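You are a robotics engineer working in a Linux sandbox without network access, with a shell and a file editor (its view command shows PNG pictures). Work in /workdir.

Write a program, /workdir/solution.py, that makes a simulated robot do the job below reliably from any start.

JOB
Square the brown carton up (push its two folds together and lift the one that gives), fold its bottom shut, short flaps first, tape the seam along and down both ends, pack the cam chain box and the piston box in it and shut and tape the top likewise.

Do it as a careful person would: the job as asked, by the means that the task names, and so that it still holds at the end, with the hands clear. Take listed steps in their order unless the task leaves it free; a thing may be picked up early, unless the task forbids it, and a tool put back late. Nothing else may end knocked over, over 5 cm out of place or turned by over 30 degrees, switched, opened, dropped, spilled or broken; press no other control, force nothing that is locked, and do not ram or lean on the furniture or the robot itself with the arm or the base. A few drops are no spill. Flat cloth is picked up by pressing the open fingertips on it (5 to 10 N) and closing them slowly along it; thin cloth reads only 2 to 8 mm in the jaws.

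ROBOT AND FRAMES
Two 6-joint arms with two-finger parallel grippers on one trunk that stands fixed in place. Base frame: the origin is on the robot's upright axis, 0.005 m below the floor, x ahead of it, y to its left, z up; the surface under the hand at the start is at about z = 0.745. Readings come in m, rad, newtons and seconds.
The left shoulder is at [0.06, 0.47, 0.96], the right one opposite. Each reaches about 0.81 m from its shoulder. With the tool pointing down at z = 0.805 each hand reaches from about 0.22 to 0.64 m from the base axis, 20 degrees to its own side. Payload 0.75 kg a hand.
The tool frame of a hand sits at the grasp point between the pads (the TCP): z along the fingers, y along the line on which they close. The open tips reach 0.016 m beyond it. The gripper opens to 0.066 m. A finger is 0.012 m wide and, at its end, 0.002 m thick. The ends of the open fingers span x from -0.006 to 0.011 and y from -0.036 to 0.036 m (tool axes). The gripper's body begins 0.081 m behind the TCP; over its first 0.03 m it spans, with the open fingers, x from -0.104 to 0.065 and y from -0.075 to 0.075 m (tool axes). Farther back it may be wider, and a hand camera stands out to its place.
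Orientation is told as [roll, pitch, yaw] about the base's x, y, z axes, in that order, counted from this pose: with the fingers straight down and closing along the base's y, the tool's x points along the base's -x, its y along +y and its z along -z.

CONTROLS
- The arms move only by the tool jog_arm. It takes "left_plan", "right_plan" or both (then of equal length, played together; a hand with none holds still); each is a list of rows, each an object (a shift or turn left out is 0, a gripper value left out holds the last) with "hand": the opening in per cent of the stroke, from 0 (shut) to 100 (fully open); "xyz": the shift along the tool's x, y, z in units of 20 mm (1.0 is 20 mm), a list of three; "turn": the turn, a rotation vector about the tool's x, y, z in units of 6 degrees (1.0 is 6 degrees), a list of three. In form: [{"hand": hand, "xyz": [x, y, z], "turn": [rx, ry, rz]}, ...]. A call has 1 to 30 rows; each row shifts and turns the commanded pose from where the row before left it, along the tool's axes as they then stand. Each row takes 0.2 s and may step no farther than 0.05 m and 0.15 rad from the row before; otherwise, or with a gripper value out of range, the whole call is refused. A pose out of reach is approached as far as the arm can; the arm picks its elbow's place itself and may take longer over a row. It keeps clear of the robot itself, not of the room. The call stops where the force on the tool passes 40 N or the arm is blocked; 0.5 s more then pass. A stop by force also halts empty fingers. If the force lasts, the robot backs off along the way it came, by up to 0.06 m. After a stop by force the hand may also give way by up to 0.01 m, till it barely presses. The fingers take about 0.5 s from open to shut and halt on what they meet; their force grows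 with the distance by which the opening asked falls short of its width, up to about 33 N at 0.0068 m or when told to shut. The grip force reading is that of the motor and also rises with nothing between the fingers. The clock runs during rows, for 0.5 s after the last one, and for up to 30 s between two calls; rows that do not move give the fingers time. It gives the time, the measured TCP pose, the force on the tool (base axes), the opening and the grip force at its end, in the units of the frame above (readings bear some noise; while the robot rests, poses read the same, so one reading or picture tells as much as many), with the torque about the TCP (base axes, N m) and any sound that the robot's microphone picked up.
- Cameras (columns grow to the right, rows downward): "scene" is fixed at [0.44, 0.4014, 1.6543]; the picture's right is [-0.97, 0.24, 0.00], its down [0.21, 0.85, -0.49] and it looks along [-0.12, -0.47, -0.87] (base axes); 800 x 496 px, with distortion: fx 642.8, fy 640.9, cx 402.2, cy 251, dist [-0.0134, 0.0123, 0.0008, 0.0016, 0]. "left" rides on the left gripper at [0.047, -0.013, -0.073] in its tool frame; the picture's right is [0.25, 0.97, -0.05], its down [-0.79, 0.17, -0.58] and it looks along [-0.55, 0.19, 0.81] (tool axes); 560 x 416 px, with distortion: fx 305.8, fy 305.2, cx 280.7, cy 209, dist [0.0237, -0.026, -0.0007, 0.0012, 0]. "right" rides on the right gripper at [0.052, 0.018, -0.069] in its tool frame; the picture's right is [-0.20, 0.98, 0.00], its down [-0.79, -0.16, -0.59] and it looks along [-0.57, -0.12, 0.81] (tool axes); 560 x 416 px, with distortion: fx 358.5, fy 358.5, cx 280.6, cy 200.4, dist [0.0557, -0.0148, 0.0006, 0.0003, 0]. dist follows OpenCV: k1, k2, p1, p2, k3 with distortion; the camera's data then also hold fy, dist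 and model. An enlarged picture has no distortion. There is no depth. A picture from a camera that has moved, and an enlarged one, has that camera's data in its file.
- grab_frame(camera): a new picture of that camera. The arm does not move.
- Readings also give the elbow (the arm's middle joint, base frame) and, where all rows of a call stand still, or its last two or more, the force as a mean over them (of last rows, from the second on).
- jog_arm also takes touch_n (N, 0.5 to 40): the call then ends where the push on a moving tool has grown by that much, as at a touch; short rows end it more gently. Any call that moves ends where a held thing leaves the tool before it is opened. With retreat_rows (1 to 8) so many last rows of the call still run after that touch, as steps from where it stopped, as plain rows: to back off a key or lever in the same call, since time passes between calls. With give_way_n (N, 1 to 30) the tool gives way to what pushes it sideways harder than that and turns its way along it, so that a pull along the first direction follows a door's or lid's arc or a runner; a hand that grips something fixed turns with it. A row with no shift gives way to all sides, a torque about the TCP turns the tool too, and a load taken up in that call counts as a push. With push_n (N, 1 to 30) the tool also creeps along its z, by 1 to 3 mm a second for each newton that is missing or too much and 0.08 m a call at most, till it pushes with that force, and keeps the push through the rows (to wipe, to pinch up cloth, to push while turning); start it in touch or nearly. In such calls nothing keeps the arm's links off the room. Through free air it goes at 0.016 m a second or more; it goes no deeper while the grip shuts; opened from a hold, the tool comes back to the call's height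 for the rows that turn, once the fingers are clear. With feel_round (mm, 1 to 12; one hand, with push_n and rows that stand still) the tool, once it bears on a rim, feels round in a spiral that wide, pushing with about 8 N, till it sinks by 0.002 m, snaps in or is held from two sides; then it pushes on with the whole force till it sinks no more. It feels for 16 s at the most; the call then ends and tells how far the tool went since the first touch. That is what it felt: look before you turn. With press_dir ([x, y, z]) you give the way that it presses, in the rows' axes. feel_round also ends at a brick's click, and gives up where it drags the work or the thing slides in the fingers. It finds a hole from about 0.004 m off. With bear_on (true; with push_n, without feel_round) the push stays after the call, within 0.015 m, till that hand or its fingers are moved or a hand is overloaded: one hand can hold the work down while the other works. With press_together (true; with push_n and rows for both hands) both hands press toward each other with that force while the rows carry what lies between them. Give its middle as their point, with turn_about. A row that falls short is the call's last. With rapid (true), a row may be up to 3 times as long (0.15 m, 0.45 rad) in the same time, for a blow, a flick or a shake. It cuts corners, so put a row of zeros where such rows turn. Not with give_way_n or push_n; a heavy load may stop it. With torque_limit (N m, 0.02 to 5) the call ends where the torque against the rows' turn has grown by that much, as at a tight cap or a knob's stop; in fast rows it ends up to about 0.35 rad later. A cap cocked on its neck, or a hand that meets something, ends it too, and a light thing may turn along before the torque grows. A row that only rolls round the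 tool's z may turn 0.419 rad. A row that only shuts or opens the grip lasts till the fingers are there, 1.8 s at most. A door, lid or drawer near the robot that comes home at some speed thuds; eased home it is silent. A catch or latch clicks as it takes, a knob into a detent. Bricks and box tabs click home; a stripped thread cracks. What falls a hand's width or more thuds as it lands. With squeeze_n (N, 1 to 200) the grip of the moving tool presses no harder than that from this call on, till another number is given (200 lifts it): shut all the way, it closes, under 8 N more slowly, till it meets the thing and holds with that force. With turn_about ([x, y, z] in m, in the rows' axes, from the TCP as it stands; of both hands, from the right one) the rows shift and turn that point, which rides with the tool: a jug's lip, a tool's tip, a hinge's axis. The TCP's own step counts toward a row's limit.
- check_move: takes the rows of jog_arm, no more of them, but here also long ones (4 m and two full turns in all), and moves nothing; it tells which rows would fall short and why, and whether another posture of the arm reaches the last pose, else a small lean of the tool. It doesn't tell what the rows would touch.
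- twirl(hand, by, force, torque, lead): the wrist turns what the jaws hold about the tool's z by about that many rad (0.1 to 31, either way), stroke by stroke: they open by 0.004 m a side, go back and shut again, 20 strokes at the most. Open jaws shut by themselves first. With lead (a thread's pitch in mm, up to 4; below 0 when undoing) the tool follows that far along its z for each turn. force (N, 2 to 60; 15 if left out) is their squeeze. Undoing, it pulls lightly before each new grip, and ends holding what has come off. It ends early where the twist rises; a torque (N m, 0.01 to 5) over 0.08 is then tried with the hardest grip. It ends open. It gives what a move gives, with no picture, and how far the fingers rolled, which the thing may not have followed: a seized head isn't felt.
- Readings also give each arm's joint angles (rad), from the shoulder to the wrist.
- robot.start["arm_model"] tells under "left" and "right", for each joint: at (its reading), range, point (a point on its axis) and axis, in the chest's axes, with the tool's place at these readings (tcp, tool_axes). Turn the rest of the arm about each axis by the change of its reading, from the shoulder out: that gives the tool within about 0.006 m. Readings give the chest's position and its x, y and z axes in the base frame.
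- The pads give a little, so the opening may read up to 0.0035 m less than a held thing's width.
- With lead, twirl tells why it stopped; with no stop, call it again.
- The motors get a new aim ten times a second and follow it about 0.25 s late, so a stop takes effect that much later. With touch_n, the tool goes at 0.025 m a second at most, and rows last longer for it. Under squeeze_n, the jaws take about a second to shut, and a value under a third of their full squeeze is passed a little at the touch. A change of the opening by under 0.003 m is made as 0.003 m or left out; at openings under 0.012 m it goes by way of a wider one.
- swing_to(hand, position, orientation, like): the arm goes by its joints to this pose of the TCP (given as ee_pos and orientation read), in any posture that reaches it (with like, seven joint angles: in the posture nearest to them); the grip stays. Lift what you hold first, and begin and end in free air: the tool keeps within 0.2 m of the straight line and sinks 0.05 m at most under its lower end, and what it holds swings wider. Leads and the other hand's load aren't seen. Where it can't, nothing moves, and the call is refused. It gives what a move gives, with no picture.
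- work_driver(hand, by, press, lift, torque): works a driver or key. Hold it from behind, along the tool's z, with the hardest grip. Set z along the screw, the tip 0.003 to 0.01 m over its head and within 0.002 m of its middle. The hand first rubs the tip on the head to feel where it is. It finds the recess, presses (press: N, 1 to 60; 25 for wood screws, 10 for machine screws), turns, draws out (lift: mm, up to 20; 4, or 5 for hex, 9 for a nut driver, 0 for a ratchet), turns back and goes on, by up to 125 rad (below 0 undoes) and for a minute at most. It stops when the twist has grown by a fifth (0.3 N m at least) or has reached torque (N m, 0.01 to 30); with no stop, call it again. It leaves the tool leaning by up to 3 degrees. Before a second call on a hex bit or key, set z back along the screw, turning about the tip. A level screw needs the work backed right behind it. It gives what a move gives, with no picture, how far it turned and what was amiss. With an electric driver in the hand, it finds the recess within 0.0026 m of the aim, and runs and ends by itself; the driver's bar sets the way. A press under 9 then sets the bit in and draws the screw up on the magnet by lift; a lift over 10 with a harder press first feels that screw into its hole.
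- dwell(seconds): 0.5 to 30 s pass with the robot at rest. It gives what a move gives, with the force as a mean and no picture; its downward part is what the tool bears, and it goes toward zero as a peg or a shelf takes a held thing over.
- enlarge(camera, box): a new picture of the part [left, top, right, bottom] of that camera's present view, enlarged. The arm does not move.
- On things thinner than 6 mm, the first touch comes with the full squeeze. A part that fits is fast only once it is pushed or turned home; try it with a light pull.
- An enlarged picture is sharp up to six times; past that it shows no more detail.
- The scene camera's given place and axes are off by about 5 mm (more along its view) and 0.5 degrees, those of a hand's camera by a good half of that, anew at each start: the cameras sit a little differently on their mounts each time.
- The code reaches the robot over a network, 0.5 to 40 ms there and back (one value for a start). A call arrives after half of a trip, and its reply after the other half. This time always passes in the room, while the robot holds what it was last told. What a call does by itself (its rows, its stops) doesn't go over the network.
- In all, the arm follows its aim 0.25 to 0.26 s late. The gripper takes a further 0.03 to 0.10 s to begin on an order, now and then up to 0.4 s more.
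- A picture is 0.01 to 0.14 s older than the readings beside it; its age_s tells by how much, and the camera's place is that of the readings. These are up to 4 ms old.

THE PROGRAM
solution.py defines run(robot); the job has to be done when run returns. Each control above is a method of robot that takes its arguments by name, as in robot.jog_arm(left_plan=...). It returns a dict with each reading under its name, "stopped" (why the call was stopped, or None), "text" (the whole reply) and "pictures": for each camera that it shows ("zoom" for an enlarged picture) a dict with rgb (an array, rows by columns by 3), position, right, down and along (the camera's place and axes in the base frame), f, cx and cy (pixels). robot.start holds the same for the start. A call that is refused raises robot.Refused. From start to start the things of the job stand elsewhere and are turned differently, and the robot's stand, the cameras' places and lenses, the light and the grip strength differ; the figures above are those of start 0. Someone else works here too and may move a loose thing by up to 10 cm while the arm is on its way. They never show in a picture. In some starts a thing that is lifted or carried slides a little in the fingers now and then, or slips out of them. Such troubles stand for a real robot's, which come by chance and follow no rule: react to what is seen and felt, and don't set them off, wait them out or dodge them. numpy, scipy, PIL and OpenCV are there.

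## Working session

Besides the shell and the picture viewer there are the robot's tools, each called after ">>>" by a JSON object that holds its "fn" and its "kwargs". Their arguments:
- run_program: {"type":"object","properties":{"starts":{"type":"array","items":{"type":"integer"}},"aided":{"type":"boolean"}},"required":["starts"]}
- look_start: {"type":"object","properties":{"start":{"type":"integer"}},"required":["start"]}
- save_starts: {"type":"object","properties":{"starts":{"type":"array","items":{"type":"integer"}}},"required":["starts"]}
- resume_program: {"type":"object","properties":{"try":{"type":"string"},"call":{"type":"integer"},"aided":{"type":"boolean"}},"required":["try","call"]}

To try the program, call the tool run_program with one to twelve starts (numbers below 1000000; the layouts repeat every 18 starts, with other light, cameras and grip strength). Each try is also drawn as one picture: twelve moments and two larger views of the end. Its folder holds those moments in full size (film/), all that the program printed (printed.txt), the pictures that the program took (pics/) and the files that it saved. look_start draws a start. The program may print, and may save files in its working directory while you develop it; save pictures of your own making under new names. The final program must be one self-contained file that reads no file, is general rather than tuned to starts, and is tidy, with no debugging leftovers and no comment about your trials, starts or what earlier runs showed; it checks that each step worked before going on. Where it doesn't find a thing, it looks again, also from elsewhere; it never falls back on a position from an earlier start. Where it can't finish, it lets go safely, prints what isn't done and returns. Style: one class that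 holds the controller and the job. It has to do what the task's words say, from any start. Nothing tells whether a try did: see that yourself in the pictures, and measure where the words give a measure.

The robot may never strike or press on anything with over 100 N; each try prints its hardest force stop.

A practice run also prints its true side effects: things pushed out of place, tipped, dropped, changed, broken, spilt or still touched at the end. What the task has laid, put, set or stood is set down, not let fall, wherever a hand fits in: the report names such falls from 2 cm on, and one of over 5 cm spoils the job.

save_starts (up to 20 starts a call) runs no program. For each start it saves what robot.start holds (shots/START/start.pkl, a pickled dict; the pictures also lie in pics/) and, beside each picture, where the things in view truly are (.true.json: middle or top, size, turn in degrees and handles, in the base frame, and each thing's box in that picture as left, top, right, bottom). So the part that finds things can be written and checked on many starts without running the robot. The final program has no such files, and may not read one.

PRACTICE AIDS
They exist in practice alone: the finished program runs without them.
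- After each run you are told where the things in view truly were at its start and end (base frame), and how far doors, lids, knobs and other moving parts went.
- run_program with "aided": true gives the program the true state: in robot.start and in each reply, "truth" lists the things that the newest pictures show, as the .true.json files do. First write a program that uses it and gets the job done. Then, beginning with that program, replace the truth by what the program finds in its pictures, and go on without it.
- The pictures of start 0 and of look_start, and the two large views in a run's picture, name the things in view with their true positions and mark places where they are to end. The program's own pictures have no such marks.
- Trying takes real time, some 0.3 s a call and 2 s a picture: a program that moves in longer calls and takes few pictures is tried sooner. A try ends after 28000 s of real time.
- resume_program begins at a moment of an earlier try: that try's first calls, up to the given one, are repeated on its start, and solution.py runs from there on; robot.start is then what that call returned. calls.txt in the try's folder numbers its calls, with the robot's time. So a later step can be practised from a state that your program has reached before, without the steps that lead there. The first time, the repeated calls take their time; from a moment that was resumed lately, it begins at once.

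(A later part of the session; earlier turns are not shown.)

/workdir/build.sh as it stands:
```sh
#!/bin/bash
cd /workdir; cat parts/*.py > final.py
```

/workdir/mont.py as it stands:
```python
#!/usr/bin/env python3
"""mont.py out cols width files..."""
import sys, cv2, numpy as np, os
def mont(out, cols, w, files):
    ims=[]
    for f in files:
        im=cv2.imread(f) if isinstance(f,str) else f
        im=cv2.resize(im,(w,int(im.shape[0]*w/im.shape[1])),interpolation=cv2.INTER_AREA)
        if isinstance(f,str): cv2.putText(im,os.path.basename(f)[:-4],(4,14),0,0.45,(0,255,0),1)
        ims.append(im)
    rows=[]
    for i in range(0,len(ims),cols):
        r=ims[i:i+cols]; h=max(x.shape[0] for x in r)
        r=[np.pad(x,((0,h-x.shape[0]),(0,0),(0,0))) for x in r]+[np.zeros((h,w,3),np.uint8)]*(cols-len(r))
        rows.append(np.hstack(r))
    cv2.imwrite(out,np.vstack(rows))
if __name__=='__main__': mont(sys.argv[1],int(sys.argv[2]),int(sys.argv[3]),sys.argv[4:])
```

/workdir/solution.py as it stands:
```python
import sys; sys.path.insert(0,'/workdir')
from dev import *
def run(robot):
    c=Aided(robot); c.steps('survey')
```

```bash
cd /workdir && ls && wc -l parts/* dev.py dry.py vw.py
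```

```text
__pycache__
bak
build.sh
ctl.py
design.py
dev.py
dry.py
ed.py
feas.py
final.py
fit.py
full.py
gauge.py
gauge2.py
gauge3.py
idf.py
idf2.py
job.py
kin.py
last.py
last.sh
lib.py
mont.py
parts
pics
runs
sfm.py
shots
solution.py
start0
t_geo.py
t_grip0.py
t_survey.py
t_zone.py
tab.py
view
vw.py
  231 parts/00_head.py
  216 parts/05_pictures.py
  242 parts/10_motion.py
  107 parts/15_cameras.py
  209 parts/20_vision.py
  456 parts/30_job.py
  160 dev.py
   29 dry.py
   44 vw.py
 1694 total
```

```bash
cd /workdir && cat parts/00_head.py parts/05_pictures.py
```

```text
"""Squares up a flat carton, shuts and tapes its bottom, packs two boxes and shuts and tapes its top.

Lengths are in metres. A pose is a pair (position, rotation matrix) in the base frame. The carton's
level axes are u (along its seam, toward the robot's right) and v (across it, away from the robot).
A step that fails raises RuntimeError.
"""
import functools
import itertools
from types import SimpleNamespace

import cv2
import numpy as np
from scipy import sparse
from scipy.spatial.transform import Rotation

X, Y, Z = np.eye(3)
DEG = np.pi / 180
ORIGIN = np.zeros(3), np.eye(3)

# The robot
HANDS = ("left", "right")
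SIDE = {"left": 1, "right": -1}
OTHER = {"left": "right", "right": "left"}
SHOULDER = {hand: np.array([0.06, 0.47 * SIDE[hand], 0.96]) for hand in HANDS}
DRAWN_BASE = {hand: (SHOULDER[hand], np.eye(3)) for hand in HANDS}  # as the readings have it
JOINT_SIGN = {"left": np.array([-1, 1, 1, -1, 1, -1]), "right": np.ones(6)}
JOINT_LOW = np.array([-3.054, -1.815, 0.035, -3.054, -1.8326, -3.054])
JOINT_HIGH = np.array([3.054, 1.2217, 3.1067, 3.054, 2.199, 3.054])
UPPER_ARM = np.array([0.0595, 0, 0.3])
FOREARM = 0.3
WRIST_TO_TCP = 0.1997
JOINT_FRICTION = np.array([3.6, 10.8, 5.9, 3.5, 4.8, 5]) * 1e-3  # rad by which an unloaded joint stops short
LOAD_FRICTION = 0.2  # the share of its load that a joint loses to friction
JOINT_SAG = np.array([0, 3.5, 1.95, 9.7, 5.7, 8.6]) * 1e-3  # rad per N m of the arm's own weight
JOINT_STIFFNESS = np.array([123, 135, 200, 30, 68, 25])  # N m per rad
TOOL_DOWN = np.diag([-1.0, 1, -1])
FINGERTIP = np.array([0.003, 0, 0.016])
FINGER_CORNERS = np.array([(-5, -1, 18), (10, -1, 18), (-5, 4, 18), (10, 4, 18),
                           (-31, -2, -56), (29, -2, -56), (-31, 20, -56), (29, 20, -56)]) * 1e-3
DECK = (np.array([0, 0, 0.81]), np.eye(3), np.array([0.185, 0.6, 0.025]))

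# What the self-calibration expects: the spread of the joints' offsets, of their play, of the arms' bases and the cameras' mounts
OFFSET_SPREAD = np.array([15, 12, 8, 50, 15, 30]) * 1e-3
PLAY_SPREAD = np.array([1, 1, 1.5, 3, 2, 3]) * 1e-3
BASE_SPREAD = np.repeat((0.0015, 0.004), 3)
MOUNT_SPREAD = {"left": (0.003, 0.005), "right": (0.003, 0.005), "scene": (0.01, 0.01)}
SURVEY = {  # a camera's place, its roll in degrees and the sign of the wrist's bend: postures that tell the offsets apart
    "left": [(0.4, 0.1, 1.05, -90, 1), (0.2, 0.1, 0.95, 180, 1), (0.4, 0, 1.15, 90, 1), (0.2, 0.4, 1.05, 90, 1),
             (0.3, 0.3, 1.05, 90, 1), (0.3, 0.3, 1.05, -90, -1), (0.3, 0.3, 1.3, -90, -1)],
    "right": [(0.2, 0.1, 1.05, -90, 1), (0.4, -0.3, 1.15, 180, 1), (0.4, -0.4, 1.05, 180, 1), (0.2, -0.6, 0.95, 180, 1),
              (0.4, -0.4, 1.15, 0, 1), (0.2, 0.1, 1.05, -90, -1), (0.4, -0.4, 1.15, 0, -1)]}

FOUND = 0.5  # the share of a thing's outline that must lie on edges in the pictures

# The carton, measured from the middle of its walls
HALF_LENGTH, HALF_WIDTH, HALF_HEIGHT = 0.1235, 0.0885, 0.0535
LONG_WALL, SHORT_WALL, FLAP = 0.24, 0.17, 0.086
CARD, FLAP_REACH = 0.0035, 0.137
HINGES = 0.0505, 0.047  # of the long flaps and of the short ones
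BENCH_X = 0.34, 0.395  # how far ahead of the robot it is shut, at least and at most
MIDDLE_HEIGHT = {"lying": HALF_WIDTH, "bottom up": FLAP_REACH, "top up": HALF_HEIGHT}

# The tape gun, in its own axes: x from the handle to the nose, z up from the plate that it lies on
GUN_HALF = np.array([0.1535, 0.0625, 0.029])
GUN_GRIP = np.array([-0.048, -0.0175, -0.003])
GUN_TOE = np.array([0.146, -0.058, -0.029])
GUN_IN_TOOL = np.diag([1.0, -1, -1])
ROLL = np.array([0.0365, 0.009, 0])
ROLLER = np.array([0.141, -0.05, 0])
ROLL_RADIUS, ROLLER_RADIUS = 0.0535, 0.0125
HANDLE, HANDLE_HALF = np.array([-0.0885, -0.0175, 0]), np.array([0.065, 0.011, 0.018])

# The other things: the boxes' sizes and colours, and the half sizes of the leaflet's face and how far it leans back
BOXES = {"cam chain box": (np.array([0.106, 0.05, 0.027]), "red"), "piston box": (np.array([0.072, 0.052, 0.05]), "blue")}
LEAFLET_HALF, LEAFLET_LEAN = np.array([0.001, 0.21, 0.141]), 20


# ---------------------------------------------------------------------------------- geometry
def vec(*values):
    return np.array(values, float)


def norm(a):
    return np.linalg.norm(a, axis=-1)


def unit(a):
    return a / np.linalg.norm(a, axis=-1, keepdims=True)


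def rot(vector):
    """The rotation matrix of a rotation vector."""
    return cv2.Rodrigues(np.asarray(vector, float))[0]


def rotvec(matrix):
    return Rotation.from_matrix(matrix).as_rotvec()


def wrap(angle):
    return (angle + np.pi) % (2 * np.pi) - np.pi


def level(a):
    return a * vec(1, 1, 0)


def heading(a):
    return np.arctan2(a[1], a[0])


def toward(a, b, degrees):
    """The direction a, turned by so many degrees toward the direction b at right angles to it."""
    return a * np.cos(degrees * DEG) + b * np.sin(degrees * DEG)


def frame(z, x):
    """The rotation with this z axis whose x axis is nearest to x."""
    z = unit(z)
    y = unit(np.cross(z, x))
    return np.column_stack([np.cross(y, z), y, z])


def tip_at(point, rotation):
    """The tool pose that has the fingertips at this point."""
    return point - rotation @ FINGERTIP, rotation


def composed(outer, inner):
    """A pose that is given in the axes of another, in the axes in which that one is given."""
    return outer[0] + outer[1] @ inner[0], outer[1] @ inner[1]


def nudged(pose, change):
    """The pose after a shift along its own axes and a turn about them, given as six numbers."""
    return composed(pose, (change[:3], rot(change[3:6])))


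def shifted(pose, shift):
    return pose[0] + shift, pose[1]


def between(a, b, count):
    """So many evenly spaced poses after a, the last one being b."""
    turn = rotvec(b[1] @ a[1].T)
    return [(a[0] + (b[0] - a[0]) * t, rot(turn * t) @ a[1]) for t in np.arange(1, count + 1) / count]


def steps_between(a, b, step, turn):
    return int(max(norm(b[0] - a[0]) / step, norm(rotvec(b[1] @ a[1].T)) / turn) - 1e-6) + 1


def block_distance(balls, block):
    """How far each ball (x, y, z, radius) is from a block (middle, rotation, half sizes)."""
    middle, rotation, half = block
    out = abs((balls[:, :3] - middle) @ rotation) - half
    return norm(np.maximum(out, 0)) + np.minimum(out.max(1), 0) - balls[:, 3]


# ---------------------------------------------------------------------------------- arm model
def chain(base, q):
    """The tool's pose, and a point and the axis of every joint, for an arm whose shoulder has the pose base."""
    shoulder, turn = base[0], base[1] @ rot(Z * q[0])
    upper = turn @ rot(Y * q[1])
    elbow = shoulder + upper @ UPPER_ARM
    fore = upper @ rot(Y * q[2])
    wrist = elbow + FOREARM * fore[:, 2]
    rolled = fore @ rot(Z * q[3])
    tool = rolled @ rot(Y * q[4]) @ rot(Z * q[5])
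    points = np.array([shoulder, shoulder, elbow, wrist, wrist, wrist])
    axes = np.array([turn[:, 2], turn[:, 1], turn[:, 1], fore[:, 2], rolled[:, 1], tool[:, 2]])
    return (wrist + WRIST_TO_TCP * tool[:, 2], tool), points, axes


def forward(base, q):
    return chain(base, q)[0]


def jacobian(base, q):
    (tcp, _), points, axes = chain(base, q)
    return np.hstack([np.cross(axes, tcp - points), axes]).T


def inverse(base, pose):
    """The joint angles that give this pose with the elbow up: one set for each way of the wrist."""
    wrist = (pose[0] - WRIST_TO_TCP * pose[1][:, 2] - base[0]) @ base[1]
    upper, crook = norm(UPPER_ARM), np.arctan2(UPPER_ARM[0], UPPER_ARM[2])
    cosine = (wrist @ wrist - upper ** 2 - FOREARM ** 2) / (2 * upper * FOREARM)
    if abs(cosine) > 0.99:
        return []
    bend = np.arccos(cosine)
    q1, q3 = heading(wrist), bend + crook
    q2 = np.arctan2(norm(wrist[:2]), wrist[2]) - np.arctan2(FOREARM * np.sin(bend), upper + FOREARM * cosine) - crook
    rest = (base[1] @ rot(Z * q1) @ rot(Y * (q2 + q3))).T @ pose[1]
    q4, q5, q6 = heading(rest[:, 2]), np.arccos(np.clip(rest[2, 2], -1, 1)), np.arctan2(rest[2, 1], -rest[2, 0])
    return [vec(q1, q2, q3, q4, q5, q6), vec(q1, q2, q3, wrap(q4 + np.pi), -q5, wrap(q6 + np.pi))]


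def weight_torque(base, q):
    """The torque that the arm's own weight puts on each joint."""
    (_, tool), points, axes = chain(base, q)
    shoulder, elbow, wrist = points[1:4]
    masses = vec(0, 0.8, 0.32, 0.41, 0.115, 0.6)
    places = np.array([shoulder, shoulder + 0.69 * (elbow - shoulder), elbow + 0.35 * (wrist - elbow),
                       elbow + 0.84 * (wrist - elbow), wrist + 0.047 * tool[:, 2], wrist + tool @ vec(-0.025, 0, 0.11)])
    moments = np.array([masses[j:] @ (places[j:] - points[j]) for j in range(6)])
    return (axes * np.cross(moments, -9.81 * Z)).sum(1)


def pressing(base, pose, force, point=FINGERTIP):
    """The aim with which the soft arm, held at this pose, presses with this force at a point of the tool."""
    give = np.zeros(6)
    for q in inverse(base, pose)[:1]:
        slope = jacobian(base, q)
        give = slope @ (slope.T @ np.r_[force, np.cross(pose[1] @ point, force)] / JOINT_STIFFNESS)
    return pose[0] + give[:3], rot(give[3:]) @ pose[1]


def gripper_balls(opening):
    """Balls (x, y, z, radius) in the tool's axes that cover the gripper and its cameras."""
    finger = [(-0.001, 0.001, 0.014, 0.002), (0.007, 0.001, 0.014, 0.002), (-0.003, 0.002, 0.003, 0.005),
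              (0.007, 0.002, 0.003, 0.005), (-0.007, 0.004, -0.012, 0.007), (0.008, 0.004, -0.012, 0.007),
              (-0.013, 0.006, -0.03, 0.009), (0.011, 0.006, -0.03, 0.009), (-0.019, 0.009, -0.052, 0.012),
              (0.017, 0.009, -0.052, 0.012), (0, 0.009, -0.07, 0.02)]
    balls = [(x, side * (opening / 2 + y), z, r) for side in (-1, 1) for x, y, z, r in finger]
    balls += [(x, y, -0.096, 0.016) for x in (-0.008, 0.008) for y in np.linspace(-0.062, 0.062, 7)]
    balls += [(-0.02, 0, -0.108, 0.031), (-0.094, 0, -0.112, 0.031), (-0.06, 0, -0.125, 0.016),
              (0.05, -0.012, -0.071, 0.016), (0.05, 0.012, -0.071, 0.016), (0, 0, -0.15, 0.032), (0, 0, -0.2, 0.04)]
    return np.array(balls)


# ---------------------------------------------------------------------------------- pictures
def skew(a):
    return np.cross(np.eye(3), a[..., None, :])


def project(view, points):
    """The pixels at which points appear in a view, and their depths."""
    local = (points - view.eye) @ view.axes
    depth = local[..., 2]
    return local[..., :2] / np.maximum(depth, 0.02)[..., None] * view.focal + view.centre, depth


def rays(view, pixels):
    flat = (pixels - view.centre) / view.focal
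    return unit(flat @ view.axes[:, :2].T + view.axes[:, 2])


def match_features(views):
    """Points seen in three views or more: their rough places, and rows of (view, point, column, row)."""
    sift, pixels, looks = cv2.SIFT_create(2000, contrastThreshold=0.02), [], []
    for view in views:
        keys, look = sift.detectAndCompute(cv2.cvtColor(view.rgb, cv2.COLOR_RGB2GRAY), view.clear)
        pixels.append(np.array([key.pt for key in keys]).reshape(-1, 2) - 0.25)
        looks.append(np.sqrt(look / look.sum(1, keepdims=True)) if len(keys) > 2 else np.zeros((2, 128), "f4"))
    first = np.cumsum([0, *map(len, pixels)])
    links = [np.zeros((0, 2), int)]
    for (i, a), (j, b) in itertools.combinations(enumerate(views), 2):
        pairs = np.array([(best.queryIdx, best.trainIdx) for best, second in cv2.BFMatcher().knnMatch(looks[i], looks[j], k=2)
                          if best.distance < 0.75 * second.distance], int).reshape(-1, 2)
        ray_a, ray_b, base = rays(a, pixels[i][pairs[:, 0]]), rays(b, pixels[j][pairs[:, 1]]), b.eye - a.eye
        pairs = pairs[abs(np.cross(ray_a, ray_b) @ base) < 0.02 + 0.15 * norm(base)]
        if len(pairs) >= 14:
            flat_a, flat_b = (pixels[i][pairs[:, 0]] - a.centre) / a.focal, (pixels[j][pairs[:, 1]] - b.centre) / b.focal
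            agree = cv2.findEssentialMat(flat_a, flat_b, np.eye(3), cv2.RANSAC, 0.999, 0.003)[1]
            if agree is not None and agree.sum() >= 14:
                links.append(pairs[agree.ravel() > 0] + first[[i, j]])
    links = np.vstack(links)
    graph = sparse.coo_matrix((np.ones(len(links)), links.T), shape=(first[-1], first[-1]))
    track = sparse.csgraph.connected_components(graph, directed=False)[1]
    seen_in, pixels = np.repeat(np.arange(len(views)), np.diff(first)), np.vstack(pixels)
    points, sightings = [], []
    for label in np.flatnonzero(np.bincount(track) >= 3):
        members = np.flatnonzero(track == label)
        across = np.array([np.eye(3) - np.outer(ray, ray) for ray in (rays(views[seen_in[m]], pixels[m]) for m in members)])
        if len(set(seen_in[members])) == len(members) and np.linalg.eigvalsh(across.sum(0))[0] > 0.03:
            sightings += [(seen_in[m], len(points), *pixels[m]) for m in members]
            points.append(np.linalg.solve(across.sum(0), sum(part @ views[i].eye for part, i in zip(across, seen_in[members]))))
    return np.array(points), np.array(sightings)


def edge_distances(view):
    """For each of twelve directions, how far every pixel is from an edge that runs about that way."""
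    if view.edges is None:
        red, green, blue = cv2.split(np.log(view.rgb.astype("f4") + 12))
        layers = [cv2.GaussianBlur(layer, (0, 0), blur) for layer, blur in
                  (((red + green + blue) / 3, 0.8), (2.5 * (red - green), 1.2), (1.5 * (green - blue), 1.2))]
        slopes = np.array([cv2.Sobel(layer, -1, 1, 0) + 1j * cv2.Sobel(layer, -1, 0, 1) for layer in layers]) / 8
        slope = np.sqrt((slopes ** 2).sum(0)) * 1000
        weakest = max(12, 2.5 * np.median(abs(slope[view.clear > 0])))
        found = (cv2.Canny(slope.real.astype("i2"), slope.imag.astype("i2"), weakest, 2 * weakest, L2gradient=True) > 0) & (view.clear > 0)
        view.edges = np.array([cv2.distanceTransform(np.uint8(~found | (abs(np.cos(np.angle(slope) - way)) > 0.27)), cv2.DIST_L2, 3)
                               for way in np.arange(12) * np.pi / 12], "f2")
    return view.edges


def hidden(eye, points, blocks):
    """Which points lie behind one of the blocks."""
    behind = np.zeros(len(points), bool)
    for middle, rotation, half in blocks:
        start, ray = (eye - middle) @ rotation, (points - eye) @ rotation + 1e-12
        crossings = (np.multiply.outer((-1, 1), half - 0.0003)[:, None] - start) / ray
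        enters, leaves = crossings.min(0).max(1), crossings.max(0).min(1)
        behind |= (0 < enters) & (enters < np.minimum(leaves, 1))
    return behind


def lookup(layer, pixels):
    column, row = np.moveaxis(np.rint(np.clip(pixels, 0, vec(*layer.shape[1::-1]) - 1)).astype(int), -1, 0)
    return layer[row, column]


def sighted(view, shape):
    """Which strokes of a shape show in a view, and their directions, their weights and how far they may be off."""
    strokes, blocks = shape
    ends, depth = project(view, strokes)
    run = ends[:, 1] - ends[:, 0]
    shown = (depth.min(1) > 0.03) & ~hidden(view.eye, strokes.mean(1), blocks)
    way = np.rint(np.arctan2(run[:, 1], run[:, 0]) * 12 / np.pi).astype(int) % 12
    return shown, way[shown], np.minimum(norm(run), 10)[shown], np.maximum(1, view.near / depth[shown, 0])


def support(view, pixels, way, reach):
    """From 1 for a stroke on an edge to 0 for one that is so many pixels off, and whether its pixel is clear."""
    edges = edge_distances(view)
    column, row = np.moveaxis(np.rint(np.clip(pixels, 0, vec(*view.clear.shape[::-1]) - 1)).astype(int), -1, 0)
    return np.maximum(1 - edges[way, row, column].astype("f4") / reach, 0), view.clear[row, column]


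def agreement(views, shape):
    """The share of a shape's outline that lies on edges in the views; it is lower where little of it shows."""
    met = seen = 0
    for view in views:
        shown, way, weight, slack = sighted(view, shape)
        near, clear = support(view, project(view, shape[0][shown].mean(1))[0], way, 2.2 * slack)
        met, seen = met + weight @ (clear * (near > 0)), seen + weight @ clear
    return met / (seen + 40)


def refine(views, model, values, spread):
    """The values near these with which the shape model(values) lies best on the views' edges."""
    random, values, spread = np.random.default_rng(0), vec(*values), vec(*spread)
    for scale, reach in ((1, 10), (0.5, 6), (0.25, 3.5), (0.12, 2.5)):
        shape = model(values)
        middles = np.array([model(values + step)[0].mean(1) for step in np.vstack([0 * spread, np.diag(0.1 * spread)])])
        parts = []
        for view in views:
            shown, way, weight, slack = sighted(view, shape)
            pixels = project(view, middles[:, shown])[0]
            parts.append((view, pixels[0], (pixels[1:] - pixels[0]) / 0.1, way, weight * lookup(view.clear, pixels[0]), slack))
        mean, variance = np.zeros(len(values)), np.eye(len(values)) * scale ** 2
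        for _ in range(4):
            tries = random.multivariate_normal(mean, variance, 120)
            score = sum(support(view, pixels + np.tensordot(tries, slope, 1), way, reach * slack)[0] @ weight
                        for view, pixels, slope, way, weight, slack in parts) - (tries ** 2).sum(1)
            best = tries[np.argsort(-score)[:15]]
            mean, variance = best.mean(0), 0.85 * (best - mean).T @ (best - mean) / len(best) + 0.15 * variance
        values = values + mean * spread
    return values


def sweep(views, model, seeds, reach, step, count):
    """The most promising values: each seed is shifted over a grid of its first two values, x and y."""
    shifts = np.arange(-reach, reach + 1e-6, step)
    grid = np.array(list(itertools.product(shifts, shifts, [0])))
    found = []
    for seed in seeds:
        shape, score = model(seed), 0
        for view in views:
            shown, way, weight, _ = sighted(view, shape)
            few = slice(None, None, len(way) // 80 + 1)
            pixels, depth = project(view, shape[0][shown][few].mean(1) + grid[:, None])
            near, clear = support(view, pixels, way[few], 2 + step * view.focal[0] / np.maximum(depth, 0.2))
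            score = score + (clear * (near - 0.2)) @ weight[few] * few.step
        found += [(score[k], vec(*(seed[:2] + grid[k, :2]), *seed[2:])) for k in np.argsort(-score)[:2]]
    return [values for _, values in sorted(found, key=lambda entry: -entry[0])[:count]]


def tinted(view, colour):
    """Which pixels are strongly red or strongly blue."""
    red, green, blue = cv2.split(np.log(cv2.blur(view.rgb, (3, 3)).astype("f4") + 12))
    return (blue - red > 0.35) if colour == "blue" else (red - green > 0.5) & (red - green > green - blue + 0.3)


def colour_spots(views, colour, height):
    """The places at this height where small patches of a colour show, the plainest first."""
    grid = np.stack(np.meshgrid(np.arange(0.12, 0.8, 0.005), np.arange(-0.9, 0.6, 0.005), [height], indexing="ij"), -1)[:, :, 0]
    met = seen = 0
    for view in views:
        pixels = project(view, grid)[0]
        met, seen = met + lookup(view.clear & tinted(view, colour), pixels), seen + lookup(view.clear, pixels)
    share = met / (seen + 0.5)
    contrast = cv2.GaussianBlur(share, (0, 0), 4) - cv2.GaussianBlur(share, (0, 0), 10)
    peaks = (contrast == cv2.dilate(contrast, np.ones((13, 13)))) & (contrast > 0.05)
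    return grid[peaks][np.argsort(-contrast[peaks])]


# ---------------------------------------------------------------------------------- shapes
# A shape is a pair: short strokes (n, 2, 3) along a thing's edges, and the blocks that it is made of.
def line(a, b, count, weight=1):
    """Strokes from a to b; a weight below 1 shortens each."""
    return np.linspace(a, b, 2 * count + 1)[1::2, None] + np.outer((-0.5, 0.5), (b - a) * weight / count)


def circle(centre, radius):
    points = np.array([centre + radius * toward(X, Y, angle) for angle in range(0, 361, 10)])
    return np.stack([points[:-1], points[1:]], 1)


def placed(shape, pose):
    strokes, blocks = shape
    return pose[0] + strokes @ pose[1].T, [(*composed(pose, block), block[2]) for block in blocks]


def box_shape(half, middle=np.zeros(3)):
    ends = [middle + half * np.roll([(-1, a, b), (1, a, b)], axis, 1) for axis in range(3) for a in (-1, 1) for b in (-1, 1)]
    return np.vstack([line(a, b, 10) for a, b in ends]), [(middle, np.eye(3), half)]


@functools.cache
def gun_shape():
    handle = box_shape(HANDLE_HALF - 0.0015, HANDLE)
    rims = [circle(ROLL + 0.025 * Z, 0.037), circle(ROLL + 0.025 * Z, ROLL_RADIUS), circle(ROLL - 0.025 * Z, ROLL_RADIUS),
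            circle(ROLLER + 0.027 * Z, ROLLER_RADIUS)]
    roll = [(ROLL, rot(Z * angle * DEG), vec(0.96 * ROLL_RADIUS, 0.26 * ROLL_RADIUS, 0.025)) for angle in range(0, 180, 30)]
    return np.vstack([handle[0], *rims]), handle[1] + roll


def carton_shape(corner, folds):
    """The carton with its ends along z, this angle between its walls and each end's four flaps folded by these angles."""
    across = SHORT_WALL / 2 * toward(X, Y, corner)
    corners = [a * LONG_WALL / 2 * X + b * across for a, b in ((-1, -1), (1, -1), (1, 1), (-1, 1))]
    strokes, plates = [], []
    for a, b, hinge, pair in zip(corners, corners[1:] + corners[:1], HINGES * 2, np.transpose(folds)):
        along, half = unit(b - a), norm(b - a) / 2
        out = vec(along[1], -along[0], 0)
        plates.append(((a + b + CARD * out) / 2, np.c_[along, Z, out], vec(half, hinge, CARD / 2)))
        strokes += [line(point + CARD * out - hinge * Z, point + CARD * out + hinge * Z, 8) for point in (a, b)]
        for end, fold in zip((Z, -Z), pair):
            up, face = toward(end, -out, fold), toward(out, end, fold)
            first, last = a + hinge * end + 0.002 * along, b + hinge * end - 0.002 * along
            rim = np.vstack([line(first, first + FLAP * up, 7), line(last, last + FLAP * up, 7), line(first, last, 16) + FLAP * up])
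            strokes += [rim, rim + CARD * face, line(first, last, 16, np.clip(fold / 45, 0.01, 1)) + CARD * face]
            plates.append(((first + last + FLAP * up + CARD * face) / 2, np.c_[along, up, face], vec(half - 0.002, FLAP / 2, CARD / 2)))
    return np.vstack(strokes), plates
```

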